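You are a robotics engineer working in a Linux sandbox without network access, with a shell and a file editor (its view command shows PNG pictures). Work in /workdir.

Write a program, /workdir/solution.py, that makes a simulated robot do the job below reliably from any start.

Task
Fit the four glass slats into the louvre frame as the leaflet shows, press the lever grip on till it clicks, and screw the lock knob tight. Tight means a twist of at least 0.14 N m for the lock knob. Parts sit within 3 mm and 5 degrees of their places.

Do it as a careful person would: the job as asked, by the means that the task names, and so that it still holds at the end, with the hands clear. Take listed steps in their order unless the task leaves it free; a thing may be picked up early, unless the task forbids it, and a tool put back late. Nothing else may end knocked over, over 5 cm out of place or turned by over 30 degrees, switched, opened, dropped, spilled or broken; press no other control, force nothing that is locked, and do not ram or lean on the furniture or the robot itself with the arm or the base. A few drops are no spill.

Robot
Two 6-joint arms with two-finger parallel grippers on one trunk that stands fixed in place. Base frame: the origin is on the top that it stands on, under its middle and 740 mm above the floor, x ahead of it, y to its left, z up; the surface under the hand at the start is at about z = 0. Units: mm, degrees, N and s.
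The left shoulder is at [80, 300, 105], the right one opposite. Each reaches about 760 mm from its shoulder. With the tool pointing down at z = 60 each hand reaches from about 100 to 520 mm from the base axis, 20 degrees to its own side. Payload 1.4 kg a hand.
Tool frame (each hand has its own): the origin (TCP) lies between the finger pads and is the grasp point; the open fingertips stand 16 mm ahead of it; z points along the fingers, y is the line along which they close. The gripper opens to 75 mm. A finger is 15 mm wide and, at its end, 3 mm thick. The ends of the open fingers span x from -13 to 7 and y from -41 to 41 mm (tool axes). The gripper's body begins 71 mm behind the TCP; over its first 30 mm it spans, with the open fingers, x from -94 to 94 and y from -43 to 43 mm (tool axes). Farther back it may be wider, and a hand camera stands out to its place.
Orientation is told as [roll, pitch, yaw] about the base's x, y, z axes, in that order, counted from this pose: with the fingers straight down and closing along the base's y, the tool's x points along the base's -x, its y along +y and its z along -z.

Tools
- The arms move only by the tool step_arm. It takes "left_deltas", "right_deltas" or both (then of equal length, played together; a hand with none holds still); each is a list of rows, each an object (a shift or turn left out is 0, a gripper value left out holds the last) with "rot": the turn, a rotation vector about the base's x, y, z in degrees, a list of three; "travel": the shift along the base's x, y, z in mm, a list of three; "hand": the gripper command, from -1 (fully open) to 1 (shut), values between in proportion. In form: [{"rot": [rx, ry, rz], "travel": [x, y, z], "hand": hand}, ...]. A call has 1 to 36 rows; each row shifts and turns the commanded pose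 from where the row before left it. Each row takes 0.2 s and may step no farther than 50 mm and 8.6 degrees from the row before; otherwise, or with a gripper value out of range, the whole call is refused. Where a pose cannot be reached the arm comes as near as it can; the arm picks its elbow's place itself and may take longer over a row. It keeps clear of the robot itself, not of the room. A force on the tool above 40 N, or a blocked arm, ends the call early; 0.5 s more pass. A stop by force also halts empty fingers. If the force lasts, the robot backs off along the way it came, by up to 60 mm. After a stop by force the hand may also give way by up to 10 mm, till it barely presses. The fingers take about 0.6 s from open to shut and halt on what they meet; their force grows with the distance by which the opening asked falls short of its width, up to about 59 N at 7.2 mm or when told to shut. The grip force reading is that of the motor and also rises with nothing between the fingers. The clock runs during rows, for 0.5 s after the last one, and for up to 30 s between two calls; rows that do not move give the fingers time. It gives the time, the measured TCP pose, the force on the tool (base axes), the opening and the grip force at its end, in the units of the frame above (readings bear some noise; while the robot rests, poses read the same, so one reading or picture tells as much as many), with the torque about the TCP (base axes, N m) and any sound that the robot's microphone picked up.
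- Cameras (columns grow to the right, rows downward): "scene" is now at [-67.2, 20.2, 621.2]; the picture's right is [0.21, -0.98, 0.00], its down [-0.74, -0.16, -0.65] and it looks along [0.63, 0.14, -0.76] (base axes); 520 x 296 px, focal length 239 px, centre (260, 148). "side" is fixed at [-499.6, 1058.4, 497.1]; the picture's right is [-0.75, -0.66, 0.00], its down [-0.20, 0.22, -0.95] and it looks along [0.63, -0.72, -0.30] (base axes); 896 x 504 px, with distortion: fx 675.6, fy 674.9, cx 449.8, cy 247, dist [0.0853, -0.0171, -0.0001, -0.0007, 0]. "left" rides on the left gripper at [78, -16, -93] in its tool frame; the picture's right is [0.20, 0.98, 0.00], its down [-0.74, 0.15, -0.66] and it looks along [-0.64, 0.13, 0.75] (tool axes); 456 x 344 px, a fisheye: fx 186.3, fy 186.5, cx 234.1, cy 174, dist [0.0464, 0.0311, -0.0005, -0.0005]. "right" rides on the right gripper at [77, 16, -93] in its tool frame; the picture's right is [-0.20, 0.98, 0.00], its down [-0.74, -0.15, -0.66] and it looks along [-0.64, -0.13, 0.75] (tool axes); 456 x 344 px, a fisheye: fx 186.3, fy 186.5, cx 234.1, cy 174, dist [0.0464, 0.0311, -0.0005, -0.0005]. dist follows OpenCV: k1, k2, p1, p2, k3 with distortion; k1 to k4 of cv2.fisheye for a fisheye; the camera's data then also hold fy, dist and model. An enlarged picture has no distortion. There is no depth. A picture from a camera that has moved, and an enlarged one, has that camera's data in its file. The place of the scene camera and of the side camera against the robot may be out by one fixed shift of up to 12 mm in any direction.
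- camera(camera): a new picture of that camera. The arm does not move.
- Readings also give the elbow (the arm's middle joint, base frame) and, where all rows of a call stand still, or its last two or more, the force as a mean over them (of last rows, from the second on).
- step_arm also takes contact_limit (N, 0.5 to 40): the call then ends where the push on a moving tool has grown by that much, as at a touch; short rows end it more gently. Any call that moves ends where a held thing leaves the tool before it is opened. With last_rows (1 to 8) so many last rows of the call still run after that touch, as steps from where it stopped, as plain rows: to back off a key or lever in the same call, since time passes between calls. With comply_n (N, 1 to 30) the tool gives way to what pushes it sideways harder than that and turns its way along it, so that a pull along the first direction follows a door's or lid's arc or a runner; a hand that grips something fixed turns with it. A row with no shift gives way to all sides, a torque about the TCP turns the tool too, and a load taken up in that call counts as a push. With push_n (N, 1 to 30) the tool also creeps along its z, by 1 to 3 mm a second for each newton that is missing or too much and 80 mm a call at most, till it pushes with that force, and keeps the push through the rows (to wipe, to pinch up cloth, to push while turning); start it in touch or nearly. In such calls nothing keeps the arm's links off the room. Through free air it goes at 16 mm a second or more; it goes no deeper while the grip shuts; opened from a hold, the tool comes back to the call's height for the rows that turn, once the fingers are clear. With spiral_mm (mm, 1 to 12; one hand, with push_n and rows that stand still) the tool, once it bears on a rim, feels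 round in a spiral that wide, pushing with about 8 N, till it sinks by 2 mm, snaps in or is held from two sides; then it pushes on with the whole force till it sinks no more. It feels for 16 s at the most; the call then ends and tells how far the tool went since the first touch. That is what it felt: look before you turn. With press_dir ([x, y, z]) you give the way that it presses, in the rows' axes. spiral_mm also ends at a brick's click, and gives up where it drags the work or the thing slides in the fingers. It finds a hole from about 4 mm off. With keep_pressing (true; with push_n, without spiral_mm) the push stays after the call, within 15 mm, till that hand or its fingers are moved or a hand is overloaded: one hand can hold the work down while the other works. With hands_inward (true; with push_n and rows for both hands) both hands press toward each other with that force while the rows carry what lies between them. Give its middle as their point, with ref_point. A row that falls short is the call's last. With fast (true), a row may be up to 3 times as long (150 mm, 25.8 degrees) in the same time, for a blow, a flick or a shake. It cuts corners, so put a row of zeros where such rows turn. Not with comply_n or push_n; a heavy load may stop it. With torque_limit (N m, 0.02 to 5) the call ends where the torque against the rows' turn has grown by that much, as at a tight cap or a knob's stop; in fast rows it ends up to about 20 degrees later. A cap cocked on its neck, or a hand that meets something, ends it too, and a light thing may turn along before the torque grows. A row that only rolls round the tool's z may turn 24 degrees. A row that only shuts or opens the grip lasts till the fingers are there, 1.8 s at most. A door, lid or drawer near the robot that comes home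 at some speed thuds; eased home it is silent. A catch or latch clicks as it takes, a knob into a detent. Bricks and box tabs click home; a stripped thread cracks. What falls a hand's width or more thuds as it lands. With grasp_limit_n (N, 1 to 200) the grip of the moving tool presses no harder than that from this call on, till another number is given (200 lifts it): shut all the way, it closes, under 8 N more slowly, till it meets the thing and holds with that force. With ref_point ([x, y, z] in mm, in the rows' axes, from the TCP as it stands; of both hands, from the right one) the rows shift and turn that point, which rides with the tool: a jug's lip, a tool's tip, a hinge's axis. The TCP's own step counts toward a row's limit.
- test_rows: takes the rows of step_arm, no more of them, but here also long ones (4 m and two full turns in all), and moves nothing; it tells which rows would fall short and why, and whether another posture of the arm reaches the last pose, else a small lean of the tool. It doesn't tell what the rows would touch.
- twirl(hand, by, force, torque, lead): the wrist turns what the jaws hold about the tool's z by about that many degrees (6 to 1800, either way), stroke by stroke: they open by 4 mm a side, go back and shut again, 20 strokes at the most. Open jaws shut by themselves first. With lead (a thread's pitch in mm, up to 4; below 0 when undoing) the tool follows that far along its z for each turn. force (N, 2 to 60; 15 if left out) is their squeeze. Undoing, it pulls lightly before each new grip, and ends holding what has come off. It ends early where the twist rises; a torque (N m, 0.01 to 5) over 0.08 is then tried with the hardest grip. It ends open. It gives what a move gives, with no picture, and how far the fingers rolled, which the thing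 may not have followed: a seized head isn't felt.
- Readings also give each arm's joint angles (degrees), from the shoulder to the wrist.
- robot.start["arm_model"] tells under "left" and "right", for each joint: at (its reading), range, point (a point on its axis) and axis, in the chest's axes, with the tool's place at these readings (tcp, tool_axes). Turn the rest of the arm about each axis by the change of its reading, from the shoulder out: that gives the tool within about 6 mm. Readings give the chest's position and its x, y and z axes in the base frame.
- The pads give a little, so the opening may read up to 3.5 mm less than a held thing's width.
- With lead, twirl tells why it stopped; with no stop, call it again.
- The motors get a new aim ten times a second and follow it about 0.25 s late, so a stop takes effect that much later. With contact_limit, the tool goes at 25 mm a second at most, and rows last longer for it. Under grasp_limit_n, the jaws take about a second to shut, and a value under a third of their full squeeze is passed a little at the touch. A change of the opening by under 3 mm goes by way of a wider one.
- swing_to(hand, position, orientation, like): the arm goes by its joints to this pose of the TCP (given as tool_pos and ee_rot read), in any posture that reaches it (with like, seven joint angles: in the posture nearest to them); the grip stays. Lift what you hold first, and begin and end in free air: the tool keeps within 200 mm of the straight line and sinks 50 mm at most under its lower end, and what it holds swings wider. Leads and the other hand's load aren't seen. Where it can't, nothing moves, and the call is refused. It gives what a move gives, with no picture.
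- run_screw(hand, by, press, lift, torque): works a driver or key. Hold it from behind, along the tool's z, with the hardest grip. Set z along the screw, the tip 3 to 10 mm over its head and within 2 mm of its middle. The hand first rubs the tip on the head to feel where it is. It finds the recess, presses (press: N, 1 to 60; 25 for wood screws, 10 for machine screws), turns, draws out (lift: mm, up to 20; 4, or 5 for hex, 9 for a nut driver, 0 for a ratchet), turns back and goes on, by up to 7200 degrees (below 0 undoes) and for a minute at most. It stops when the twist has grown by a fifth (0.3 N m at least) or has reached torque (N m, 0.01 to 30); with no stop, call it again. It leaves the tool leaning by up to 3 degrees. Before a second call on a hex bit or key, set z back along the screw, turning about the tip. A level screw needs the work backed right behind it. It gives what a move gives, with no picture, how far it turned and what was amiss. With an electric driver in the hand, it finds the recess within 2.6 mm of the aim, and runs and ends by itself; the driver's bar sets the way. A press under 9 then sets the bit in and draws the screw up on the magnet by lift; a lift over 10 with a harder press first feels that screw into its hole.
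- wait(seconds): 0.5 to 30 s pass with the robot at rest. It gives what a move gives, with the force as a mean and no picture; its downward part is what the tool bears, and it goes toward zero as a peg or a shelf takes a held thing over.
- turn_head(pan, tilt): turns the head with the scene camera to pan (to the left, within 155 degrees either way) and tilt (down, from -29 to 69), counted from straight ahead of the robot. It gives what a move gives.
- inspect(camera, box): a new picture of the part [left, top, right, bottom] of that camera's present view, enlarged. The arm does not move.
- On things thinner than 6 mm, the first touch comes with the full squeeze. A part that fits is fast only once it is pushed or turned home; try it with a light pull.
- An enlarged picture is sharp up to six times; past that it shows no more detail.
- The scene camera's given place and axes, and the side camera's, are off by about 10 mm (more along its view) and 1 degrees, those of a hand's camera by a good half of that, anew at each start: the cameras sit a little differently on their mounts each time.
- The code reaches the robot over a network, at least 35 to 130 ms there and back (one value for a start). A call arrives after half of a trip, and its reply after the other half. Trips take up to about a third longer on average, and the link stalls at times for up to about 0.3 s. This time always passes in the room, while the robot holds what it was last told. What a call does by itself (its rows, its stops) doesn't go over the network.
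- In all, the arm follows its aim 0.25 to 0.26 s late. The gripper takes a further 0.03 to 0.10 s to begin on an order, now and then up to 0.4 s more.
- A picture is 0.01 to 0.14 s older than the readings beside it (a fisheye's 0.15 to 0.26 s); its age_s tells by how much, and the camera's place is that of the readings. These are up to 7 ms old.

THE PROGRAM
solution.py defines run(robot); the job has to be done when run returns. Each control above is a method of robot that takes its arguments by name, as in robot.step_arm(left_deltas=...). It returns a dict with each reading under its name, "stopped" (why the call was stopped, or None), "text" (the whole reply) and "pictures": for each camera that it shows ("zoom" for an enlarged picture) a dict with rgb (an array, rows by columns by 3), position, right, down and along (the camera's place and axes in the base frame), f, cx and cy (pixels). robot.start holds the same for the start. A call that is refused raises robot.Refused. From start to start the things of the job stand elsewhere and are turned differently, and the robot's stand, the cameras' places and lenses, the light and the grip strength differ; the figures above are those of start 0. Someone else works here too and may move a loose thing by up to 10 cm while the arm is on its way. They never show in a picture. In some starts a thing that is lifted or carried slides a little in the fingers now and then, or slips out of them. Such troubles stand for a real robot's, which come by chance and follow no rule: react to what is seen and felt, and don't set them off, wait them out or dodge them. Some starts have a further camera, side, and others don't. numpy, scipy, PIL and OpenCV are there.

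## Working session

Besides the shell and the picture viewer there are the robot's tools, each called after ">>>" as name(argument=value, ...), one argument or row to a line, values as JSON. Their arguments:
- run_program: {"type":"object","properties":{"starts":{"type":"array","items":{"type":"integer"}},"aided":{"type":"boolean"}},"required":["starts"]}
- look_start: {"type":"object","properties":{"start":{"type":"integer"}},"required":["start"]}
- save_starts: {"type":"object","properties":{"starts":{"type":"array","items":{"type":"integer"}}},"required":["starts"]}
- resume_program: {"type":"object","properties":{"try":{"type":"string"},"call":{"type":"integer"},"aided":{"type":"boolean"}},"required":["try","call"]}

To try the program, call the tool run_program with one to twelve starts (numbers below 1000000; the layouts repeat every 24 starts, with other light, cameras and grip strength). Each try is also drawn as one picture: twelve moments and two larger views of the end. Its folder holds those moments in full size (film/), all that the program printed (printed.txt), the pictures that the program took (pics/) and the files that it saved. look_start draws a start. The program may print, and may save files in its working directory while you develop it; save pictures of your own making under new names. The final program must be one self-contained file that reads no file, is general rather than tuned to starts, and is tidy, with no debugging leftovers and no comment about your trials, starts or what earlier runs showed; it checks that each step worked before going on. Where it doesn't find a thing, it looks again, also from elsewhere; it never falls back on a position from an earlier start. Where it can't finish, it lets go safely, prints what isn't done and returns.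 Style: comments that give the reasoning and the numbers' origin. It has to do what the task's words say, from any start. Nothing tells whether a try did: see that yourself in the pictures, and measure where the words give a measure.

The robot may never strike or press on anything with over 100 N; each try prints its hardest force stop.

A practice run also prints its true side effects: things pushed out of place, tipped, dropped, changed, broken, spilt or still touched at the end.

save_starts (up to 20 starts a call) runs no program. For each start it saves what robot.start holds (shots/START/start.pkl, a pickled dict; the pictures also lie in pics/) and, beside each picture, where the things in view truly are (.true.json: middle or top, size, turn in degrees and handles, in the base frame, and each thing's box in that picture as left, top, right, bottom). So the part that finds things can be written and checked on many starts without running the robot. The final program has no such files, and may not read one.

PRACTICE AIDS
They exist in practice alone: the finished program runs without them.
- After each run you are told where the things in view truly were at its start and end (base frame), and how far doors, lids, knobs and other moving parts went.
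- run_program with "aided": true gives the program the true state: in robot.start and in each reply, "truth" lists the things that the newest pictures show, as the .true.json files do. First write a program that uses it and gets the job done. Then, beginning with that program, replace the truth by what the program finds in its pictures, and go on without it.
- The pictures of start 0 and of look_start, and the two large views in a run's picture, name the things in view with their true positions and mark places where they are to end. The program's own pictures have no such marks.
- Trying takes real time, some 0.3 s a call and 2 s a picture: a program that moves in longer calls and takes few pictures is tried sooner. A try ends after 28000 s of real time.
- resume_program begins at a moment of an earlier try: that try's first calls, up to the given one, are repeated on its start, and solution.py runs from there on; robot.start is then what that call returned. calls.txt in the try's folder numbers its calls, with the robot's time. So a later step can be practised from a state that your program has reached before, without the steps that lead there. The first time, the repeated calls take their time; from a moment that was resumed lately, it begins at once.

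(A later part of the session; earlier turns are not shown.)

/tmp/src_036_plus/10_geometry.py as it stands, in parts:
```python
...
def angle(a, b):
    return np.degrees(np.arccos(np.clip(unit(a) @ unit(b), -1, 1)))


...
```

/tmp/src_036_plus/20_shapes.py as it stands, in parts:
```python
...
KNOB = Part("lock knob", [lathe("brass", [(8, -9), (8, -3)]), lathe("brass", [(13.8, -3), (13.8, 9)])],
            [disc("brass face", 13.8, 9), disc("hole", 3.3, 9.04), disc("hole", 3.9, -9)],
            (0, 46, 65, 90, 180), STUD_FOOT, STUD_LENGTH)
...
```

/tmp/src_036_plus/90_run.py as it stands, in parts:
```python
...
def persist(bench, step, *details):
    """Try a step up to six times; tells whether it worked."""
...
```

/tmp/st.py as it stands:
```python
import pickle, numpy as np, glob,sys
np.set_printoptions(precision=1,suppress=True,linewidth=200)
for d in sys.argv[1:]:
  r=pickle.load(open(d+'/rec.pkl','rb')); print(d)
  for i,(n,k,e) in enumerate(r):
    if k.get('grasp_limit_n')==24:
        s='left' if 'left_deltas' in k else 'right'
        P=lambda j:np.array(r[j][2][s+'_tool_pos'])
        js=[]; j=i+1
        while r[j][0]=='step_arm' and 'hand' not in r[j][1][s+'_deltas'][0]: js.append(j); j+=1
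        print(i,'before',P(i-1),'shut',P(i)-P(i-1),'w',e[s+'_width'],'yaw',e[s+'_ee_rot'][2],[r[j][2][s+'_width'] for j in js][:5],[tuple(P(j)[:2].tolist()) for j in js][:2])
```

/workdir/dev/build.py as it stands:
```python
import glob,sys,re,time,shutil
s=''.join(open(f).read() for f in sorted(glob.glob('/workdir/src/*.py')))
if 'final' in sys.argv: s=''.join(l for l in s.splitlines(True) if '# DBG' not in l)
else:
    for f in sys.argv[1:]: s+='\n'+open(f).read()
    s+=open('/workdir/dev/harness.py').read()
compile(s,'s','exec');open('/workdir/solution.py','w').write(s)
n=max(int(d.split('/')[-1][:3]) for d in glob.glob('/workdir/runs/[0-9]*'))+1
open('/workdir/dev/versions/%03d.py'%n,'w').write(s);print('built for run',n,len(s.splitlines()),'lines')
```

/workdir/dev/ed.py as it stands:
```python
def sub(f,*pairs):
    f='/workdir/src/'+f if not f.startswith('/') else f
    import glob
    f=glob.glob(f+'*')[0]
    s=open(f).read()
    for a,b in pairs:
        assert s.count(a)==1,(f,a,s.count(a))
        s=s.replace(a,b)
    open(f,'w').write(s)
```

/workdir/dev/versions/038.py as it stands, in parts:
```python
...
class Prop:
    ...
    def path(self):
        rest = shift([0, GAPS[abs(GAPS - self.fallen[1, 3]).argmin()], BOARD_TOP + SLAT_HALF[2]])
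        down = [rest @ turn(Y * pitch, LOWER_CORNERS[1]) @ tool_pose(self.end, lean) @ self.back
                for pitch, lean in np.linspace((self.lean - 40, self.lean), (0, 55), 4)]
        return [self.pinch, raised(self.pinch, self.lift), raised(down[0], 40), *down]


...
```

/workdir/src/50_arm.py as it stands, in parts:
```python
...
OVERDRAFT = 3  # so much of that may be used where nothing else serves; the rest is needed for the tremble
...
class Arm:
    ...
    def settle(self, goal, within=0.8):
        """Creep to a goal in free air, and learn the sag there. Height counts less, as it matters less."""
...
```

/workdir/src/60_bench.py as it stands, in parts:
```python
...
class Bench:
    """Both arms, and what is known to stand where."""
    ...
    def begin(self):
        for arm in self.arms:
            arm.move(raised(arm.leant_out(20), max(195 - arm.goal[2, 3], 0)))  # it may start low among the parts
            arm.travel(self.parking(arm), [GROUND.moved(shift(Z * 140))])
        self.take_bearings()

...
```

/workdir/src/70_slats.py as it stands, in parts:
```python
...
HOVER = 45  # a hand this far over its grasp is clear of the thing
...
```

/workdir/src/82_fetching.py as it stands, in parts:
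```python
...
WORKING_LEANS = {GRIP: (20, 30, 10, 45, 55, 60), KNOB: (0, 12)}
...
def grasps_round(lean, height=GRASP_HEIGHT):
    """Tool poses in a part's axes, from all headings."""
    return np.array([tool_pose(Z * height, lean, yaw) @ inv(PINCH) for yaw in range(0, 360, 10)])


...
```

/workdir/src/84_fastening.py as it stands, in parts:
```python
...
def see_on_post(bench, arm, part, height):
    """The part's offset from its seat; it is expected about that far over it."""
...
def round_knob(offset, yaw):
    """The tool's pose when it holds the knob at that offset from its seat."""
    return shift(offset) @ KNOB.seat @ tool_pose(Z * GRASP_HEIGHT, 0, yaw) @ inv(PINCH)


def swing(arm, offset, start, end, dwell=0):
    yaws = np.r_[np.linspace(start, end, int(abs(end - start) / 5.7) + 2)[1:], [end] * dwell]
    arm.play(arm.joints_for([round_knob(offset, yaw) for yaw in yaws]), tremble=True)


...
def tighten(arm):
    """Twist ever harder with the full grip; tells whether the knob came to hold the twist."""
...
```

```bash
cd /workdir && python3 - <<'E'
import sys; sys.path.insert(0,'dev')
from ed import sub
sub('84',
('''        if count % 3 == 0 or snug:
            offset = see_on_post(bench, arm, KNOB, offset[2])
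        swing(arm, offset, yaw, middle if snug else first, dwell=2)
        if snug:
            arm.settle(round_knob(offset, middle))
            if tighten(arm):
''','''        start = middle if snug else first
        swing(arm, offset, yaw, start, dwell=2)
        if count % 3 == 0 or snug:  # the pads slide off if they shut 5 mm beside its axis
            offset = see_on_post(bench, arm, KNOB, offset[2])
            arm.settle(round_knob(offset, start), within=1)
        if snug:
            if tighten(arm):
'''))
sub('82',
('def easiest(arm, opening, poses, rise, obstacles):','def easiest(arm, opening, poses, rise, obstacles, overdraft=0):'),
('    usable = np.flatnonzero(spare > 0)\n','    usable = np.flatnonzero(spare > -overdraft)\n'),
('def plan_grasp(bench, arm, part, T, grasps, rise=HOVER):','def plan_grasp(bench, arm, part, T, grasps, rise=HOVER, overdraft=0):'),
('poses, rise, obstacles)\n    return None if index','poses, rise, obstacles, overdraft)\n    return None if index'),
('''def plan_post(bench, arm, part, lean):''','''def plan_post(bench, arm, part, lean, overdraft=0):'''),
('grasps_round(lean), rise=part.post_length + 12)','grasps_round(lean), part.post_length + 12, overdraft)'),
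('''    lean = angle(arm.held[:3, 2], -Z)
    grasp = plan_post(bench, arm, part, min(WORKING_LEANS[part], key=lambda planned: abs(planned - lean)))
''','''    lean = min(WORKING_LEANS[part], key=lambda planned: abs(planned - angle(arm.held[:3, 2], -Z)))
    grasp = plan_post(bench, arm, part, lean, OVERDRAFT)  # the looks since the plan may have cost some range
'''))
E
cat > dev/exp16.py <<'E'
# practice only: the knob alone
def run(robot):
    bench = Bench(robot); bench.begin()
    print(persist(bench, fit_knob))
    persist(bench, stand_back)
E
python3 dev/build.py dev/exp16.py
```

```text
built for run 63 2070 lines
```

>>> run_program(
  starts=[268,244,287,275,274,264],
  aided=true,
)

```text
start 268: the program ran to its end; ended at 467 s after 191 calls; force stops 0; side effects: none; picture: runs/064_start268/film.png
truly, at the start (base frame, mm): glass slat middle [315.0, 40.0, 62.0], turned -90.0 degrees; glass slat middle [315.0, -3.0, 62.0], turned -90.0 degrees; glass slat middle [315.0, -46.0, 62.0], turned -90.0 degrees; glass slat middle [315.0, -89.0, 62.0], turned -90.0 degrees; lever grip middle [195.0, 564.0, 32.0], turned 35.0 degrees; lock knob middle [338.0, 521.0, 21.0], turned -21.0 degrees; louvre frame middle [315.0, 290.0, 68.0], turned -90.0 degrees; louvre work board middle [335.0, 240.0, 17.0], turned -90.0 degrees; louvre leaflet middle [625.0, 259.0, 133.0], turned -89.0 degrees; canoe work board middle [375.0, 240.0, -189.0], turned 0.0 degrees; stove work board middle [375.0, -140.0, -239.0], turned 0.0 degrees
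truly, at the end (base frame, mm): glass slat middle [315.0, 40.0, 62.0], turned -90.0 degrees; glass slat middle [315.0, -3.0, 62.0], turned -90.0 degrees; glass slat middle [315.0, -46.0, 62.0], turned -90.0 degrees; glass slat middle [315.0, -89.0, 62.0], turned -90.0 degrees; lever grip middle [195.0, 564.0, 32.0], turned 35.0 degrees; lock knob middle [202.0, 201.0, 94.0], turned -141.0 degrees; louvre frame middle [315.0, 290.0, 68.0], turned -90.0 degrees; louvre work board middle [335.0, 240.0, 17.0], turned -90.0 degrees
True

start 244: the program ran to its end; ended at 468 s after 206 calls; force stops 0; side effects: none; picture: runs/064_start244/film.png
truly, at the start (base frame, mm): glass slat middle [315.0, 40.0, 62.0], turned -90.0 degrees; glass slat middle [315.0, -3.0, 62.0], turned -90.0 degrees; glass slat middle [315.0, -46.0, 62.0], turned -90.0 degrees; glass slat middle [315.0, -89.0, 62.0], turned -90.0 degrees; lever grip middle [195.0, 564.0, 32.0], turned 35.0 degrees; lock knob middle [338.0, 521.0, 21.0], turned -21.0 degrees; louvre frame middle [315.0, 290.0, 68.0], turned -90.0 degrees; louvre work board middle [335.0, 240.0, 17.0], turned -90.0 degrees; louvre leaflet middle [625.0, 259.0, 133.0], turned -89.0 degrees; canoe work board middle [375.0, 240.0, -189.0], turned 0.0 degrees; stove work board middle [375.0, -140.0, -239.0], turned 0.0 degrees
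truly, at the end (base frame, mm): glass slat middle [315.0, 40.0, 62.0], turned -90.0 degrees; glass slat middle [315.0, -3.0, 62.0], turned -90.0 degrees; glass slat middle [315.0, -46.0, 62.0], turned -90.0 degrees; glass slat middle [315.0, -89.0, 62.0], turned -90.0 degrees; lever grip middle [195.0, 564.0, 32.0], turned 35.0 degrees; lock knob middle [202.0, 201.0, 94.0], turned -147.0 degrees; louvre frame middle [315.0, 290.0, 68.0], turned -90.0 degrees; louvre work board middle [335.0, 240.0, 17.0], turned -90.0 degrees
True

start 287: the program ran to its end; ended at 450 s after 184 calls; force stops 0; side effects: none; picture: runs/064_start287/film.png
truly, at the start (base frame, mm): glass slat middle [365.0, -60.0, 62.0], turned -90.0 degrees; glass slat middle [365.0, -103.0, 62.0], turned -90.0 degrees; glass slat middle [365.0, -146.0, 62.0], turned -90.0 degrees; glass slat middle [365.0, -189.0, 62.0], turned -90.0 degrees; lever grip middle [380.0, 512.0, 20.0], turned -112.0 degrees; lock knob middle [363.0, 426.0, 21.0], turned -152.0 degrees; louvre frame middle [365.0, 190.0, 68.0], turned -90.0 degrees; louvre work board middle [385.0, 140.0, 17.0], turned -90.0 degrees; louvre leaflet middle [679.0, 160.0, 133.0], turned -89.0 degrees
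truly, at the end (base frame, mm): glass slat middle [365.0, -60.0, 62.0], turned -90.0 degrees; glass slat middle [365.0, -103.0, 62.0], turned -90.0 degrees; glass slat middle [365.0, -146.0, 62.0], turned -90.0 degrees; glass slat middle [365.0, -189.0, 62.0], turned -90.0 degrees; lever grip middle [380.0, 512.0, 20.0], turned -112.0 degrees; lock knob middle [252.0, 101.0, 94.0], turned 38.0 degrees; louvre frame middle [365.0, 190.0, 68.0], turned -90.0 degrees
True

start 275: the program ran to its end; ended at 473 s after 190 calls; force stops 0; side effects: none; picture: runs/064_start275/film.png
truly, at the start (base frame, mm): glass slat middle [315.0, -160.0, 62.0], turned -90.0 degrees; glass slat middle [315.0, -203.0, 62.0], turned -90.0 degrees; glass slat middle [314.0, -246.0, 62.0], turned -90.0 degrees; glass slat middle [315.0, -291.0, 62.0], turned -90.0 degrees; lever grip middle [405.0, 418.0, 20.0], turned -179.0 degrees; lock knob middle [195.0, 355.0, 21.0], turned -49.0 degrees; louvre frame middle [315.0, 90.0, 68.0], turned -90.0 degrees; louvre work board middle [335.0, 40.0, 17.0], turned -90.0 degrees; louvre leaflet middle [615.0, 40.0, 133.0], turned -90.0 degrees; press stand middle [375.0, 410.0, -215.0], turned 0.0 degrees; tambi press work board middle [375.0, 420.0, -235.0], turned 0.0 degrees; press barrel middle [225.0, 450.0, -200.0], turned 0.0 degrees
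truly, at the end (base frame, mm): glass slat middle [315.0, -160.0, 62.0], turned -90.0 degrees; glass slat middle [315.0, -203.0, 62.0], turned -90.0 degrees; glass slat middle [314.0, -246.0, 62.0], turned -90.0 degrees; glass slat middle [315.0, -289.0, 62.0], turned -90.0 degrees; lever grip middle [405.0, 418.0, 20.0], turned -179.0 degrees; lock knob middle [202.0, 1.0, 94.0], turned 161.0 degrees; press barrel middle [225.0, 450.0, -200.0], turned 0.0 degrees
True

start 274: the program ran to its end; ended at 450 s after 192 calls; force stops 0; side effects: none; picture: runs/064_start274/film.png
truly, at the start (base frame, mm): glass slat middle [365.0, 40.0, 62.0], turned -90.0 degrees; glass slat middle [365.0, -3.0, 62.0], turned -90.0 degrees; glass slat middle [365.0, -46.0, 62.0], turned -90.0 degrees; glass slat middle [365.0, -89.0, 62.0], turned -90.0 degrees; lever grip middle [276.0, 622.0, 20.0], turned -42.0 degrees; lock knob middle [363.0, 635.0, 9.0], turned 121.0 degrees; louvre frame middle [365.0, 290.0, 68.0], turned -90.0 degrees; louvre work board middle [385.0, 240.0, 17.0], turned -90.0 degrees; louvre leaflet middle [677.0, 210.0, 133.0], turned -92.0 degrees
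truly, at the end (base frame, mm): glass slat middle [365.0, 40.0, 62.0], turned -90.0 degrees; glass slat middle [365.0, -3.0, 62.0], turned -90.0 degrees; glass slat middle [365.0, -46.0, 62.0], turned -90.0 degrees; glass slat middle [365.0, -89.0, 62.0], turned -90.0 degrees; lever grip middle [276.0, 622.0, 20.0], turned -42.0 degrees; lock knob middle [252.0, 200.0, 94.0], turned 140.0 degrees; louvre frame middle [365.0, 290.0, 68.0], turned -90.0 degrees; louvre work board middle [385.0, 240.0, 17.0], turned -90.0 degrees
True

start 264: the program ran to its end; ended at 486 s after 208 calls; force stops 0; side effects: none; picture: runs/064_start264/film.png
truly, at the start (base frame, mm): glass slat middle [365.0, -60.0, 62.0], turned -90.0 degrees; glass slat middle [365.0, -103.0, 62.0], turned -90.0 degrees; glass slat middle [365.0, -146.0, 62.0], turned -90.0 degrees; glass slat middle [365.0, -189.0, 62.0], turned -90.0 degrees; lever grip middle [250.0, 520.0, 10.0], turned 179.0 degrees; lock knob middle [318.0, 512.0, 13.0], turned -46.0 degrees; louvre frame middle [365.0, 190.0, 68.0], turned -90.0 degrees; louvre work board middle [385.0, 140.0, 17.0], turned -90.0 degrees; louvre leaflet middle [679.0, 128.0, 133.0], turned -92.0 degrees
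truly, at the end (base frame, mm): glass slat middle [365.0, -60.0, 62.0], turned -90.0 degrees; glass slat middle [365.0, -103.0, 62.0], turned -90.0 degrees; glass slat middle [365.0, -146.0, 62.0], turned -90.0 degrees; glass slat middle [365.0, -189.0, 62.0], turned -90.0 degrees; lever grip middle [251.0, 520.0, 10.0], turned 179.0 degrees; lock knob middle [252.0, 101.0, 94.0], turned 104.0 degrees; louvre frame middle [365.0, 190.0, 68.0], turned -90.0 degrees
True
```

```bash
cd /workdir && python3 /tmp/st.py runs/064_start268 runs/064_start287 | cut -c1-150; for s in 268 244 287 275 274 264; do echo == $s; awk '/strokes/{f=1} f' runs/064_start$s/log.txt | grep " look \| near " | sed -E 's/^([0-9]+) [0-9]+s f[0-9]+ (look|near)[^[]*\[([^]]*)\] ([0-9.]+) ([0-9]+).*/\2 \4 \5;/' | tr '\n' ' '; echo; grep " bear " runs/064_start$s/log.txt | tail -3 | head -2| cut -c1-170; done
```

```text
runs/064_start268
61 before [202.1 203.9 111.8] shut [-0.2  0.4  0. ] w 27.2 yaw 52.1 [27.2, 26.8] [(205.5, 204.8), (205.7, 203.5)]
66 before [203.2 204.  113.6] shut [-0.4  1.2  0.1] w 26.4 yaw 51.9 [26.0, 26.0] [(206.3, 204.1), (206.0, 202.8)]
71 before [201.3 203.3 113.2] shut [-0.1  0.1  0. ] w 26.4 yaw 51.7 [26.4, 26.4] [(204.8, 204.9), (205.9, 203.7)]
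79 before [200.6 203.1 111.2] shut [0.5 0.  0. ] w 26.4 yaw 52.1 [26.4, 26.4] [(204.3, 205.0), (206.5, 203.9)]
84 before [201.6 203.2 111.4] shut [0.2 0.9 0.2] w 26.4 yaw 52.0 [26.0, 26.0] [(205.6, 204.6), (205.8, 202.9)]
89 before [202.2 203.1 111.6] shut [-0.3  0.6  0. ] w 26.4 yaw 51.7 [26.0, 26.0] [(205.4, 204.4), (206.0, 202.9)]
97 before [201.7 203.2 110.7] shut [0.  0.3 0.1] w 26.4 yaw 52.0 [26.4, 26.4] [(205.2, 204.3), (206.0, 203.5)]
102 before [203.4 203.6 111.6] shut [-0.9  0.7  0.3] w 26.0 yaw 51.8 [26.0, 26.0] [(205.6, 204.1), (205.8, 202.6)]
107 before [202.6 204.  111. ] shut [-0.4  0.2  0. ] w 26.0 yaw 52.0 [26.0, 26.0, 26.0, 26.0, 26.0] [(202.9, 204.4), (203.3, 204.0)]
124 before [201.  203.6 109.3] shut [ 0.7 -0.3 -0.1] w 26.4 yaw 52.3 [26.4, 26.4, 26.4, 26.4, 26.4] [(201.9, 203.7), (202.7, 204.2)]
138 before [203.6 204.2 109.3] shut [-0.6  0.3  0. ] w 26.0 yaw 51.6 [26.0, 26.0, 26.0, 26.0, 26.0] [(203.4, 204.3), (204.4, 204.4)]
152 before [202.9 204.3 108.6] shut [-0.3  0.2  0.1] w 26.0 yaw 51.5 [26.0, 26.0, 26.0, 26.0, 26.0] [(203.5, 204.8), (204.6, 204.9)]
172 before [199.7 202.4 106.5] shut [1.1 0.  0. ] w 26.4 yaw 52.2 [26.4] [(201.1, 202.8)]
runs/064_start287
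61 before [258.  116.7 112.3] shut [ 0.4 -0.3  0. ] w 26.6 yaw 44.6 [26.1, 26.2] [(260.9, 117.8), (262.7, 120.8)]
66 before [259.  116.1 112.4] shut [-0.5  0.3 -0.1] w 26.2 yaw 44.0 [26.2, 26.2] [(260.8, 118.1), (263.1, 121.5)]
71 before [258.1 116.7 111.3] shut [ 0.3 -0.2  0.1] w 26.4 yaw 44.4 [26.2, 26.2] [(260.4, 118.3), (263.4, 121.9)]
79 before [258.4 116.6 111.3] shut [-0.1 -0.4  0. ] w 26.2 yaw 44.6 [26.2, 26.2] [(260.8, 117.9), (262.7, 121.1)]
84 before [259.4 115.  111.3] shut [-1.3  1.   0.4] w 26.4 yaw 44.2 [26.2, 26.2] [(260.0, 119.0), (263.8, 122.3)]
89 before [258.3 116.  110.7] shut [ 0.2  0.2 -0.1] w 26.2 yaw 44.3 [26.2, 26.2] [(260.3, 118.3), (263.2, 121.7)]
97 before [258.4 116.9 110. ] shut [ 0.7 -0.1  0.2] w 26.2 yaw 44.7 [26.2, 26.2] [(261.2, 117.6), (262.8, 120.7)]
102 before [258.1 116.6 109.7] shut [ 0.2 -0.2  0. ] w 26.4 yaw 44.3 [26.2, 26.2] [(260.1, 118.6), (263.2, 121.7)]
107 before [257.9 116.8 109.1] shut [ 0.5 -0.2 -0.1] w 26.2 yaw 44.6 [26.2, 26.2, 26.2, 26.2, 26.2] [(257.8, 115.7), (258.4, 116.3)]
124 before [257.6 116.6 108.3] shut [ 0.6 -0.4  0.1] w 26.2 yaw 44.7 [26.2, 26.2, 26.2, 26.2, 26.2] [(257.8, 115.8), (258.6, 116.3)]
138 before [258.1 116.5 108.6] shut [0.1 0.  0. ] w 26.2 yaw 44.5 [26.2, 26.2, 26.2, 26.2, 26.2] [(257.8, 115.9), (258.3, 116.5)]
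152 before [258.4 116.9 107. ] shut [ 0.1 -0.1  0. ] w 26.2 yaw 44.5 [26.2, 26.2, 26.2, 26.2, 26.2] [(258.6, 116.2), (258.6, 116.4)]
== 268
look 0.85 379; 57 123s f42 near lock knob [-113.19  -89.29  100.47] [ 0.01 -0.29  3.47  0.27 -0.07 -0.  ] 0.96 134 [0.13 0.25 0.32 0.46 0.5  0.69] TRUE [-113.  -89.  100.] tilt 0 yaw -142.0 look 0.88 393; 77 190s f44 near lock knob [-113.26  -89.54   99.35] [-0.06 -0.54  0.38  0.11 -0.03  0.01] 0.99 135 [0.13 0.25 0.34 0.47 0.5  0.69] TRUE [-113.  -89.   99.] tilt 0 yaw 56.0 look 0.87 385; 95 252s f46 near lock knob [-113.32  -89.58   97.97] [-0.12 -0.58  0.12  0.16  0.03  0.01] 0.99 135 [0.12 0.25 0.33 0.46 0.49 0.69] TRUE [-113.  -89.   97.] tilt 0 yaw -124.0 look 0.86 384; 122 322s f48 near lock knob [-113.29  -89.63   96.44] [-0.09 -0.63 -0.04  0.11  0.02 -0.  ] 0.98 134 [0.13 0.25 0.34 0.46 0.5  0.69] TRUE [-113.  -89.   96.] tilt 0 yaw 56.0 look 0.86 384; 167 412s f50 near lock knob [-113.24  -89.6    94.76] [-0.04 -0.6  -0.18  0.19  0.01  0.  ] 0.96 130 [0.13 0.25 0.35 0.47 0.51 0.69] TRUE [-113.  -90.   94.] tilt 0 yaw -123.0 look 0.92 501; 177 433s f52 near lock knob [-113.56  -88.99   94.79] [-0.36  0.01  0.54 -0.17  0.16 -0.  ] 0.98 135 [0.25 0.13 0.33 0.5  0.44 0.69] TRUE [-113.  -89.   94.] tilt 0 yaw -137.0 look 0.95 517; 189 456s f54 near lock knob [-113.5   -88.99   94.92] [-0.3   0.01  0.13 -0.19  0.07 -0.01] 0.99 133 [0.22 0.15 0.41 0.51 0.49 0.69] TRUE [-113.  -89.   94.] tilt 0 yaw -141.0 
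183 447s f52 bear (0, 0, 0) [-0.   -0.   -0.65] [-113.91  -88.65  108.04] -8.58 [-0.4 -1.8  0.2] [ 0.24 -0.36  0.36]
184 450s f52 bear (0, 0, 0) [-0.  -0.  -0.7] [-113.85  -88.48  108.04] -8.79 [-1.2 -2.2 -0.5] [ 0.31 -0.24  0.57]
== 244
look 0.87 380; 61 125s f51 near lock knob [-113.17  -89.37  100.  ] [ 0.03 -0.37  3.    0.14 -0.16  0.02] 0.98 135 [0.14 0.29 0.37 0.47 0.5  0.69] TRUE [-113.  -89.  100.] tilt 0 yaw -147.0 look 0.85 371; 80 189s f53 near lock knob [-113.36  -89.5    98.61] [-0.16 -0.5   0.11  0.14 -0.08 -0.  ] 0.99 136 [0.14 0.3  0.37 0.45 0.5  0.69] TRUE [-113.  -89.   99.] tilt 0 yaw 24.0 look 0.86 376; 98 250s f55 near lock knob [-113.28  -89.56   96.98] [-0.08 -0.56 -0.13  0.22 -0.07 -0.  ] 0.98 135 [0.14 0.29 0.38 0.47 0.5  0.69] TRUE [-113.  -89.   97.] tilt 0 yaw -157.0 look 0.86 372; 146 346s f57 near lock knob [-113.28  -89.63   95.47] [-0.08 -0.63 -0.01  0.19 -0.07  0.  ] 0.99 136 [0.14 0.29 0.37 0.45 0.51 0.69] TRUE [-113.  -90.   96.] tilt 0 yaw 24.0 look 0.90 459; 190 429s f59 near lock knob [-113.53  -89.15   94.78] [-0.33 -0.15  0.78 -0.09  0.11  0.01] 0.98 136 [0.29 0.14 0.36 0.51 0.45 0.69] TRUE [-113.  -90.   94.] tilt 0 yaw -138.0 look 0.90 484; 204 456s f61 near lock knob [-113.53  -88.95   94.83] [-0.33  0.05  0.06 -0.17  0.07  0.02] 0.99 132 [0.26 0.17 0.45 0.53 0.5  0.69] TRUE [-113.  -89.   94.] tilt 0 yaw -147.0 
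198 448s f59 bear (0, 0, 0) [-0.  -0.  -0.7] [-113.16  -88.93  107.08] -8.70 [ 0.8 -0.5  0.3] [ 0.06 -0.02  0.4 ]
199 451s f59 bear (0, 0, 0) [-0.   -0.   -0.75] [-113.4   -88.89  107.24] -9.21 [ 0.  -0.7  0.3] [ 0.11 -0.02  0.57]
== 287
look 0.86 354; 59 125s f42 near lock knob [-113.21  -89.4   100.34] [-0.01 -0.4   3.34  0.18 -0.02 -0.  ] 0.97 134 [0.16 0.23 0.34 0.47 0.5  0.69] TRUE [-113.  -89.  100.] tilt 0 yaw 37.0 look 0.87 381; 77 187s f44 near lock knob [-113.33  -89.42   99.27] [-0.13 -0.42  0.43  0.12  0.17 -0.  ] 0.99 135 [0.17 0.23 0.35 0.48 0.5  0.69] TRUE [-113.  -89.   99.] tilt 0 yaw -134.0 look 0.87 374; 95 249s f46 near lock knob [-113.29  -89.33   97.9 ] [-0.09 -0.33  0.13  0.05  0.09  0.01] 1.00 136 [0.16 0.23 0.35 0.47 0.5  0.69] TRUE [-113.  -89.   97.] tilt 0 yaw 47.0 look 0.87 379; 122 321s f48 near lock knob [-113.38  -89.38   96.54] [-0.18 -0.38  0.14  0.21  0.11 -0.  ] 0.99 134 [0.16 0.23 0.35 0.48 0.5  0.69] TRUE [-113.  -89.   96.] tilt 0 yaw -134.0 look 0.93 469; 167 408s f50 near lock knob [-113.46  -88.84   94.78] [-0.26  0.16 -0.26 -0.13  0.21 -0.  ] 0.99 134 [0.23 0.17 0.35 0.5  0.47 0.69] TRUE [-113.  -89.   94.] tilt 0 yaw 48.0 look 0.94 440; 182 438s f52 near lock knob [-113.41  -88.76   94.78] [-0.21  0.24 -0.   -0.08  0.09 -0.02] 1.00 133 [0.19 0.2  0.42 0.5  0.51 0.69] TRUE [-113.  -89.   94.] tilt 0 yaw 38.0 
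176 430s f50 bear (0, 0, 0) [-0.  -0.  -0.8] [-113.94  -88.42  106.94] -14.01 [ 0.6 -1.5  1. ] [0.02 0.07 0.52]
177 432s f50 bear (0, 0, 0) [-0.   -0.   -0.85] [-113.89  -88.48  106.92] -15.41 [ 1.5  0.4 -0.1] [-0.01  0.12  0.52]
== 275
look 0.92 352; 59 130s f42 near lock knob [-113.36  -88.91  100.41] [-0.16  0.09  3.41 -0.11 -0.09 -0.01] 0.97 134 [0.22 0.19 0.34 0.48 0.45 0.69] TRUE [-113.  -89.  100.] tilt 0 yaw 162.0 look 0.92 406; 77 192s f44 near lock knob [-113.6   -89.15   99.5 ] [-0.4  -0.15  0.59 -0.04  0.01  0.  ] 0.99 136 [0.23 0.19 0.35 0.47 0.46 0.69] TRUE [-113.  -89.   99.] tilt 0 yaw -7.0 look 0.92 406; 96 257s f46 near lock knob [-113.5   -88.99   97.96] [-0.3   0.01 -0.04  0.    0.1  -0.03] 1.00 138 [0.24 0.19 0.35 0.48 0.46 0.69] TRUE [-113.  -89.   97.] tilt 0 yaw 172.0 look 0.90 405; 123 328s f48 near lock knob [-113.54  -89.09   96.68] [-0.34 -0.09  0.22  0.01 -0.    0.  ] 0.99 136 [0.23 0.19 0.35 0.49 0.46 0.69] TRUE [-113.  -89.   96.] tilt 0 yaw -8.0 look 0.90 432; 169 418s f50 near lock knob [-113.32  -88.59   94.61] [-0.12  0.41 -0.57  0.03  0.21 -0.02] 0.98 135 [0.19 0.24 0.36 0.47 0.47 0.69] TRUE [-113.  -89.   94.] tilt 0 yaw 173.0 look 0.88 366; 188 458s f52 near lock knob [-113.31  -88.65   94.7 ] [-0.11  0.35  0.09 -0.06 -0.02 -0.02] 0.98 131 [0.11 0.25 0.46 0.49 0.54 0.69] TRUE [-113.  -89.   94.] tilt 0 yaw 161.0 
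182 450s f50 bear (0, 0, 0) [-0.   -0.   -0.95] [-113.71  -91.32  108.29] -18.48 [-0.1  0.1 -0.6] [-0.06  0.02  0.29]
183 453s f50 bear (0, 0, 0) [-0. -0. -1.] [-113.76  -92.14  108.2 ] -20.40 [-0.1 -1.2  0.5] [-0.09 -0.1   0.59]
== 274
look 0.86 394; 56 116s f44 near lock knob [-113.36  -89.62  100.36] [-0.16 -0.62  3.36  0.18 -0.13 -0.01] 0.97 135 [0.12 0.27 0.35 0.45 0.5  0.69] TRUE [-113.  -89.  100.] tilt 0 yaw 140.0 look 0.85 395; 74 177s f46 near lock knob [-113.43  -89.62   98.73] [-0.23 -0.62 -0.13  0.18  0.01  0.04] 0.99 136 [0.11 0.29 0.36 0.46 0.51 0.69] TRUE [-113.  -89.   99.] tilt 0 yaw -38.0 look 0.84 391; 92 238s f48 near lock knob [-113.43  -89.75   97.2 ] [-0.23 -0.75 -0.03  0.18 -0.06 -0.  ] 0.98 135 [0.11 0.29 0.37 0.46 0.51 0.69] TRUE [-113.  -90.   97.] tilt 0 yaw 142.0 look 0.86 392; 129 320s f50 near lock knob [-113.43  -89.66   95.54] [-0.23 -0.66 -0.16  0.18  0.01  0.03] 0.99 136 [0.11 0.29 0.37 0.46 0.51 0.69] TRUE [-113.  -90.   96.] tilt 0 yaw -37.0 look 0.89 475; 174 405s f52 near lock knob [-113.58  -88.91   94.81] [-0.38  0.09  0.77 -0.13 -0.02  0.02] 0.92 126 [0.28 0.11 0.37 0.51 0.46 0.69] TRUE [-113.  -90.   94.] tilt 0 yaw 145.0 look 0.88 494; 190 439s f54 near lock knob [-113.55  -88.95   94.62] [-0.35  0.05 -0.19 -0.09 -0.08 -0.02] 0.94 126 [0.26 0.13 0.45 0.54 0.5  0.69] TRUE [-113.  -90.   94.] tilt 0 yaw 140.0 
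184 431s f52 bear (0, 0, 0) [-0.  -0.  -0.7] [-113.17  -89.83  108.13] 0.50 [-0.3 -0.9 -2.2] [0.07 0.02 0.47]
185 433s f52 bear (0, 0, 0) [-0.   -0.   -0.75] [-112.99  -89.93  108.03] -0.50 [ 1.7 -0.1  0.4] [0.   0.1  0.45]
== 264
look 0.89 330; 83 169s f63 near lock knob [-113.33  -89.4   100.4 ] [-0.13 -0.4   3.4   0.06 -0.04 -0.01] 0.99 138 [0.18 0.23 0.34 0.47 0.49 0.69] TRUE [-113.  -89.  100.] tilt 0 yaw 104.0 look 0.91 385; 101 230s f65 near lock knob [-113.41  -89.32   99.31] [-0.21 -0.32  0.41  0.08  0.22 -0.01] 0.99 135 [0.18 0.23 0.36 0.48 0.5  0.69] TRUE [-113.  -89.   99.] tilt 0 yaw -61.0 look 0.92 401; 119 290s f67 near lock knob [-113.43  -89.49   97.96] [-0.23 -0.49  0.15  0.07  0.07 -0.01] 0.99 136 [0.18 0.23 0.36 0.48 0.49 0.69] TRUE [-113.  -89.   97.] tilt 0 yaw 119.0 look 0.93 392; 146 360s f69 near lock knob [-113.5   -89.38   96.56] [-0.3  -0.38  0.1   0.07  0.21 -0.  ] 0.98 135 [0.18 0.24 0.36 0.48 0.5  0.69] TRUE [-113.  -89.   96.] tilt 0 yaw -62.0 look 0.95 496; 191 444s f71 near lock knob [-113.5   -88.86   94.77] [-0.3   0.14 -0.28 -0.08  0.1  -0.  ] 0.96 133 [0.23 0.19 0.36 0.5  0.47 0.69] TRUE [-113.  -89.   94.] tilt 0 yaw 119.0 look 0.92 434; 206 473s f73 near lock knob [-113.39  -88.7    95.02] [-0.19  0.3   0.25 -0.18  0.05 -0.  ] 0.99 132 [0.18 0.22 0.44 0.51 0.52 0.69] TRUE [-113.  -89.   94.] tilt 0 yaw 104.0 
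200 465s f71 bear (0, 0, 0) [-0.  -0.  -0.8] [-114.41  -89.45  108.42] -14.69 [-0.1 -0.2  0.1] [ 0.01 -0.15  0.27]
201 467s f71 bear (0, 0, 0) [-0.   -0.   -0.85] [-114.35  -89.69  108.52] -15.48 [-0.6 -0.3 -0.4] [ 0.07 -0.02  0.61]
```

```bash
cd /workdir && python3 dev/build.py
```

```text
built for run 65 2064 lines
```

>>> run_program(
  starts=[276,277,278,279,280,281,283,284,285,286,299,293],
)

```text
start 276: the program ran to its end; ended at 852 s after 341 calls; force stops 0; side effects: none; picture: runs/065_start276/film.png
truly, at the start (base frame, mm): glass slat middle [365.0, -60.0, 62.0], turned -90.0 degrees; glass slat middle [365.0, -103.0, 62.0], turned -90.0 degrees; glass slat middle [365.0, -146.0, 62.0], turned -90.0 degrees; glass slat middle [365.0, -189.0, 62.0], turned -90.0 degrees; lever grip middle [228.0, 434.0, 32.0], turned -9.0 degrees; lock knob middle [352.0, 539.0, 9.0], turned -52.0 degrees; louvre frame middle [365.0, 190.0, 68.0], turned -90.0 degrees; louvre work board middle [385.0, 140.0, 17.0], turned -90.0 degrees
truly, at the end (base frame, mm): glass slat middle [365.0, 324.0, 72.0], turned -90.0 degrees; glass slat middle [364.0, 235.0, 72.0], turned -90.0 degrees; glass slat middle [364.0, 146.0, 72.0], turned -90.0 degrees; glass slat middle [366.0, 56.0, 72.0], turned -90.0 degrees; lever grip middle [264.0, 190.0, 120.0], turned -29.0 degrees; lock knob middle [252.0, 101.0, 94.0], turned -153.0 degrees; louvre frame middle [365.0, 190.0, 68.0], turned -90.0 degrees
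The louvre is assembled.

start 277: the program ran to its end; ended at 944 s after 367 calls; force stops 0; side effects: none; picture: runs/065_start277/film.png
truly, at the start (base frame, mm): glass slat middle [365.0, -110.0, 62.0], turned -90.0 degrees; glass slat middle [365.0, -153.0, 62.0], turned -90.0 degrees; glass slat middle [365.0, -196.0, 62.0], turned -90.0 degrees; glass slat middle [365.0, -239.0, 62.0], turned -90.0 degrees; lever grip middle [375.0, 431.0, 32.0], turned 16.0 degrees; lock knob middle [427.0, 468.0, 9.0], turned 74.0 degrees; press barrel middle [275.0, 500.0, -200.0], turned 0.0 degrees; press lid middle [165.0, 510.0, -229.0], turned 0.0 degrees; louvre frame middle [365.0, 140.0, 68.0], turned -90.0 degrees; louvre work board middle [385.0, 90.0, 17.0], turned -90.0 degrees; press stand middle [425.0, 460.0, -215.0], turned 0.0 degrees; tambi press work board middle [425.0, 470.0, -235.0], turned 0.0 degrees
truly, at the end (base frame, mm): glass slat middle [364.0, 273.0, 72.0], turned -90.0 degrees; glass slat middle [366.0, 184.0, 72.0], turned -90.0 degrees; glass slat middle [365.0, 95.0, 72.0], turned -90.0 degrees; glass slat middle [367.0, 7.0, 72.0], turned -90.0 degrees; lever grip middle [264.0, 140.0, 120.0], turned -44.0 degrees; lock knob middle [252.0, 51.0, 94.0], turned -76.0 degrees; press barrel middle [275.0, 500.0, -200.0], turned 0.0 degrees; press lid middle [165.0, 510.0, -229.0], turned 0.0 degrees
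The louvre is assembled.

start 278: the program ran to its end; ended at 869 s after 351 calls; force stops 0; side effects: none; picture: runs/065_start278/film.png
truly, at the start (base frame, mm): glass slat middle [365.0, -160.0, 62.0], turned -90.0 degrees; glass slat middle [365.0, -203.0, 62.0], turned -90.0 degrees; glass slat middle [365.0, -246.0, 62.0], turned -90.0 degrees; glass slat middle [365.0, -289.0, 62.0], turned -90.0 degrees; lever grip middle [325.0, 325.0, 32.0], turned -33.0 degrees; lock knob middle [428.0, 444.0, 9.0], turned -34.0 degrees; louvre frame middle [365.0, 90.0, 68.0], turned -90.0 degrees; louvre work board middle [385.0, 40.0, 17.0], turned -90.0 degrees; louvre leaflet middle [676.0, 38.0, 133.0], turned -90.0 degrees; stove work board middle [425.0, -340.0, -239.0], turned 0.0 degrees
truly, at the end (base frame, mm): glass slat middle [365.0, 223.0, 72.0], turned -90.0 degrees; glass slat middle [367.0, 134.0, 72.0], turned -90.0 degrees; glass slat middle [364.0, 45.0, 72.0], turned -90.0 degrees; glass slat middle [366.0, -44.0, 72.0], turned -90.0 degrees; lever grip middle [264.0, 90.0, 120.0], turned -62.0 degrees; lock knob middle [252.0, 1.0, 94.0], turned 156.0 degrees
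The louvre is assembled.

start 279: the program ran to its end; ended at 885 s after 365 calls; force stops 0; side effects: none; picture: runs/065_start279/film.png
truly, at the start (base frame, mm): glass slat middle [365.0, -60.0, 62.0], turned -90.0 degrees; glass slat middle [365.0, -103.0, 62.0], turned -90.0 degrees; glass slat middle [365.0, -146.0, 62.0], turned -90.0 degrees; glass slat middle [365.0, -189.0, 62.0], turned -90.0 degrees; lever grip middle [333.0, 445.0, 32.0], turned -125.0 degrees; lock knob middle [399.0, 548.0, 9.0], turned 23.0 degrees; louvre frame middle [365.0, 190.0, 68.0], turned -90.0 degrees; louvre work board middle [385.0, 140.0, 17.0], turned -90.0 degrees
truly, at the end (base frame, mm): glass slat middle [364.0, 324.0, 72.0], turned -90.0 degrees; glass slat middle [364.0, 235.0, 72.0], turned -90.0 degrees; glass slat middle [364.0, 146.0, 72.0], turned -90.0 degrees; glass slat middle [367.0, 57.0, 72.0], turned -90.0 degrees; lever grip middle [264.0, 190.0, 120.0], turned -146.0 degrees; lock knob middle [252.0, 101.0, 94.0], turned -177.0 degrees; louvre frame middle [365.0, 190.0, 68.0], turned -90.0 degrees
The louvre is assembled.

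start 280: the program ran to its end; ended at 957 s after 392 calls; force stops 0; side effects: none; picture: runs/065_start280/film.png
truly, at the start (base frame, mm): glass slat middle [365.0, -60.0, 62.0], turned -90.0 degrees; glass slat middle [365.0, -103.0, 62.0], turned -90.0 degrees; glass slat middle [365.0, -146.0, 62.0], turned -90.0 degrees; glass slat middle [365.0, -189.0, 62.0], turned -90.0 degrees; lever grip middle [311.0, 522.0, 10.0], turned 2.0 degrees; lock knob middle [418.0, 544.0, 9.0], turned -7.0 degrees; louvre frame middle [365.0, 190.0, 68.0], turned -90.0 degrees; tambi press work board middle [425.0, 520.0, -235.0], turned 0.0 degrees; louvre work board middle [385.0, 140.0, 17.0], turned -90.0 degrees
truly, at the end (base frame, mm): glass slat middle [365.0, 324.0, 72.0], turned -90.0 degrees; glass slat middle [363.0, 235.0, 72.0], turned -90.0 degrees; glass slat middle [363.0, 146.0, 72.0], turned -90.0 degrees; glass slat middle [363.0, 57.0, 72.0], turned -90.0 degrees; lever grip middle [264.0, 190.0, 120.0], turned -93.0 degrees; lock knob middle [252.0, 101.0, 94.0], turned 109.0 degrees; louvre frame middle [365.0, 190.0, 68.0], turned -90.0 degrees
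The louvre is assembled.

start 281: the program ran to its end; ended at 921 s after 359 calls; force stops 0; side effects: none; picture: runs/065_start281/film.png
truly, at the start (base frame, mm): glass slat middle [315.0, -110.0, 62.0], turned -90.0 degrees; glass slat middle [315.0, -153.0, 62.0], turned -90.0 degrees; glass slat middle [315.0, -196.0, 62.0], turned -90.0 degrees; glass slat middle [315.0, -239.0, 62.0], turned -90.0 degrees; lever grip middle [295.0, 413.0, 32.0], turned 117.0 degrees; lock knob middle [419.0, 444.0, 21.0], turned -139.0 degrees; louvre frame middle [315.0, 140.0, 68.0], turned -90.0 degrees; louvre work board middle [335.0, 90.0, 17.0], turned -90.0 degrees; louvre leaflet middle [627.0, 62.0, 133.0], turned -92.0 degrees
truly, at the end (base frame, mm): glass slat middle [314.0, 273.0, 72.0], turned -90.0 degrees; glass slat middle [314.0, 185.0, 72.0], turned -90.0 degrees; glass slat middle [316.0, 95.0, 72.0], turned -90.0 degrees; glass slat middle [317.0, 6.0, 72.0], turned -90.0 degrees; lever grip middle [214.0, 140.0, 120.0], turned 57.0 degrees; lock knob middle [202.0, 51.0, 94.0], turned 142.0 degrees; louvre frame middle [315.0, 140.0, 68.0], turned -90.0 degrees
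The louvre is assembled.

start 283: the program ran to its end; ended at 953 s after 392 calls; force stops 0; side effects: none; picture: runs/065_start283/film.png
truly, at the start (base frame, mm): glass slat middle [365.0, -110.0, 62.0], turned -90.0 degrees; glass slat middle [365.0, -153.0, 62.0], turned -90.0 degrees; glass slat middle [365.0, -196.0, 62.0], turned -90.0 degrees; glass slat middle [365.0, -239.0, 62.0], turned -90.0 degrees; lever grip middle [268.0, 362.0, 32.0], turned 103.0 degrees; lock knob middle [243.0, 439.0, 21.0], turned -162.0 degrees; louvre frame middle [365.0, 140.0, 68.0], turned -90.0 degrees; louvre work board middle [385.0, 90.0, 17.0], turned -90.0 degrees; louvre leaflet middle [673.0, 89.0, 133.0], turned -89.0 degrees
truly, at the end (base frame, mm): glass slat middle [364.0, 273.0, 72.0], turned -90.0 degrees; glass slat middle [364.0, 185.0, 72.0], turned -90.0 degrees; glass slat middle [364.0, 95.0, 72.0], turned -90.0 degrees; glass slat middle [367.0, 6.0, 72.0], turned -90.0 degrees; lever grip middle [264.0, 140.0, 120.0], turned -16.0 degrees; lock knob middle [252.0, 51.0, 94.0], turned 93.0 degrees
Trouble: the left arm stopped in row 11 (left hand): the held thing left the tool; the commanded pose is now the measured one
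The louvre is assembled.

start 284: the program ran to its end; ended at 893 s after 352 calls; force stops 0; side effects: none; picture: runs/065_start284/film.png
truly, at the start (base frame, mm): glass slat middle [365.0, -60.0, 62.0], turned -90.0 degrees; glass slat middle [365.0, -103.0, 62.0], turned -90.0 degrees; glass slat middle [365.0, -146.0, 62.0], turned -90.0 degrees; glass slat middle [365.0, -189.0, 62.0], turned -90.0 degrees; lever grip middle [308.0, 446.0, 32.0], turned 10.0 degrees; lock knob middle [433.0, 520.0, 9.0], turned 179.0 degrees; press barrel middle [275.0, 550.0, -200.0], turned 0.0 degrees; press lid middle [165.0, 560.0, -229.0], turned 0.0 degrees; louvre frame middle [365.0, 190.0, 68.0], turned -90.0 degrees; press stand middle [425.0, 510.0, -215.0], turned 0.0 degrees; tambi press work board middle [425.0, 520.0, -235.0], turned 0.0 degrees; louvre work board middle [385.0, 140.0, 17.0], turned -90.0 degrees
truly, at the end (base frame, mm): glass slat middle [366.0, 323.0, 72.0], turned -90.0 degrees; glass slat middle [364.0, 235.0, 72.0], turned -90.0 degrees; glass slat middle [364.0, 145.0, 72.0], turned -90.0 degrees; glass slat middle [367.0, 56.0, 72.0], turned -90.0 degrees; lever grip middle [264.0, 190.0, 120.0], turned -10.0 degrees; lock knob middle [252.0, 101.0, 94.0], turned 29.0 degrees; louvre frame middle [365.0, 190.0, 68.0], turned -90.0 degrees; press barrel middle [275.0, 550.0, -200.0], turned 0.0 degrees; press lid middle [165.0, 560.0, -229.0], turned 0.0 degrees
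The louvre is assembled.

start 285: the program ran to its end; ended at 990 s after 415 calls; force stops 0; side effects: none; picture: runs/065_start285/film.png
truly, at the start (base frame, mm): glass slat middle [365.0, -60.0, 62.0], turned -90.0 degrees; glass slat middle [365.0, -103.0, 62.0], turned -90.0 degrees; glass slat middle [365.0, -146.0, 62.0], turned -90.0 degrees; glass slat middle [365.0, -189.0, 62.0], turned -90.0 degrees; lever grip middle [259.0, 412.0, 32.0], turned -108.0 degrees; lock knob middle [388.0, 523.0, 9.0], turned -123.0 degrees; louvre frame middle [365.0, 190.0, 68.0], turned -90.0 degrees; louvre work board middle [385.0, 140.0, 17.0], turned -90.0 degrees
truly, at the end (base frame, mm): glass slat middle [365.0, 323.0, 72.0], turned -90.0 degrees; glass slat middle [365.0, 235.0, 72.0], turned -90.0 degrees; glass slat middle [364.0, 146.0, 72.0], turned -90.0 degrees; glass slat middle [366.0, 57.0, 72.0], turned -90.0 degrees; lever grip middle [264.0, 190.0, 120.0], turned 143.0 degrees; lock knob middle [252.0, 101.0, 94.0], turned 97.0 degrees; louvre frame middle [365.0, 190.0, 68.0], turned -90.0 degrees
Trouble: the left arm stopped in row 14 (left hand): the held thing left the tool; the commanded pose is now the measured one
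The louvre is assembled.

start 286: the program ran to its end; ended at 837 s after 342 calls; force stops 0; side effects: none; picture: runs/065_start286/film.png
truly, at the start (base frame, mm): glass slat middle [365.0, -10.0, 62.0], turned -90.0 degrees; glass slat middle [365.0, -53.0, 62.0], turned -90.0 degrees; glass slat middle [365.0, -96.0, 62.0], turned -90.0 degrees; glass slat middle [365.0, -139.0, 62.0], turned -90.0 degrees; lever grip middle [253.0, 529.0, 32.0], turned -167.0 degrees; lock knob middle [379.0, 580.0, 9.0], turned -156.0 degrees; louvre frame middle [365.0, 240.0, 68.0], turned -90.0 degrees; louvre work board middle [385.0, 190.0, 17.0], turned -90.0 degrees; louvre leaflet middle [670.0, 167.0, 133.0], turned -90.0 degrees; stove work board middle [425.0, -190.0, -239.0], turned 0.0 degrees; canoe work board middle [425.0, 190.0, -189.0], turned 0.0 degrees
truly, at the end (base frame, mm): glass slat middle [365.0, 373.0, 72.0], turned -90.0 degrees; glass slat middle [364.0, 285.0, 72.0], turned -90.0 degrees; glass slat middle [366.0, 196.0, 72.0], turned -90.0 degrees; glass slat middle [367.0, 107.0, 72.0], turned -90.0 degrees; lever grip middle [264.0, 240.0, 120.0], turned 133.0 degrees; lock knob middle [252.0, 151.0, 94.0], turned 34.0 degrees; louvre frame middle [365.0, 240.0, 68.0], turned -90.0 degrees; louvre work board middle [385.0, 190.0, 17.0], turned -90.0 degrees
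The louvre is assembled.

start 299: the program ran to its end; ended at 884 s after 349 calls; force stops 0; side effects: none; picture: runs/065_start299/film.png
truly, at the start (base frame, mm): glass slat middle [315.0, -160.0, 62.0], turned -90.0 degrees; glass slat middle [315.0, -203.0, 62.0], turned -90.0 degrees; glass slat middle [314.0, -246.0, 62.0], turned -90.0 degrees; glass slat middle [315.0, -291.0, 62.0], turned -90.0 degrees; lever grip middle [405.0, 418.0, 20.0], turned -179.0 degrees; lock knob middle [195.0, 355.0, 21.0], turned -49.0 degrees; louvre frame middle [315.0, 90.0, 68.0], turned -90.0 degrees; louvre work board middle [335.0, 40.0, 17.0], turned -90.0 degrees; louvre leaflet middle [615.0, 40.0, 133.0], turned -90.0 degrees
truly, at the end (base frame, mm): glass slat middle [315.0, 223.0, 72.0], turned -90.0 degrees; glass slat middle [316.0, 134.0, 72.0], turned -90.0 degrees; glass slat middle [316.0, 45.0, 72.0], turned -90.0 degrees; glass slat middle [317.0, -44.0, 72.0], turned -90.0 degrees; lever grip middle [214.0, 90.0, 120.0], turned 101.0 degrees; lock knob middle [202.0, 1.0, 94.0], turned 171.0 degrees
The louvre is assembled.

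start 293: the program ran to its end; ended at 855 s after 349 calls; force stops 0; side effects: none; picture: runs/065_start293/film.png
truly, at the start (base frame, mm): glass slat middle [365.0, -160.0, 62.0], turned -90.0 degrees; glass slat middle [365.0, -203.0, 62.0], turned -90.0 degrees; glass slat middle [365.0, -246.0, 62.0], turned -90.0 degrees; glass slat middle [365.0, -290.0, 62.0], turned -90.0 degrees; lever grip middle [338.0, 415.0, 20.0], turned 159.0 degrees; lock knob middle [277.0, 427.0, 9.0], turned 122.0 degrees; louvre work board middle [385.0, 40.0, 17.0], turned -90.0 degrees; stove work board middle [425.0, -340.0, -239.0], turned 0.0 degrees; louvre frame middle [365.0, 90.0, 68.0], turned -90.0 degrees; tambi press work board middle [425.0, 420.0, -235.0], turned 0.0 degrees; pot support middle [180.0, -290.0, -231.0], turned 0.0 degrees; louvre leaflet middle [675.0, 64.0, 133.0], turned -91.0 degrees
truly, at the end (base frame, mm): glass slat middle [364.0, 224.0, 72.0], turned -90.0 degrees; glass slat middle [366.0, 135.0, 72.0], turned -90.0 degrees; glass slat middle [365.0, 45.0, 72.0], turned -90.0 degrees; glass slat middle [367.0, -43.0, 72.0], turned -90.0 degrees; lever grip middle [264.0, 90.0, 120.0], turned 89.0 degrees; lock knob middle [252.0, 1.0, 94.0], turned -108.0 degrees
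The louvre is assembled.
```

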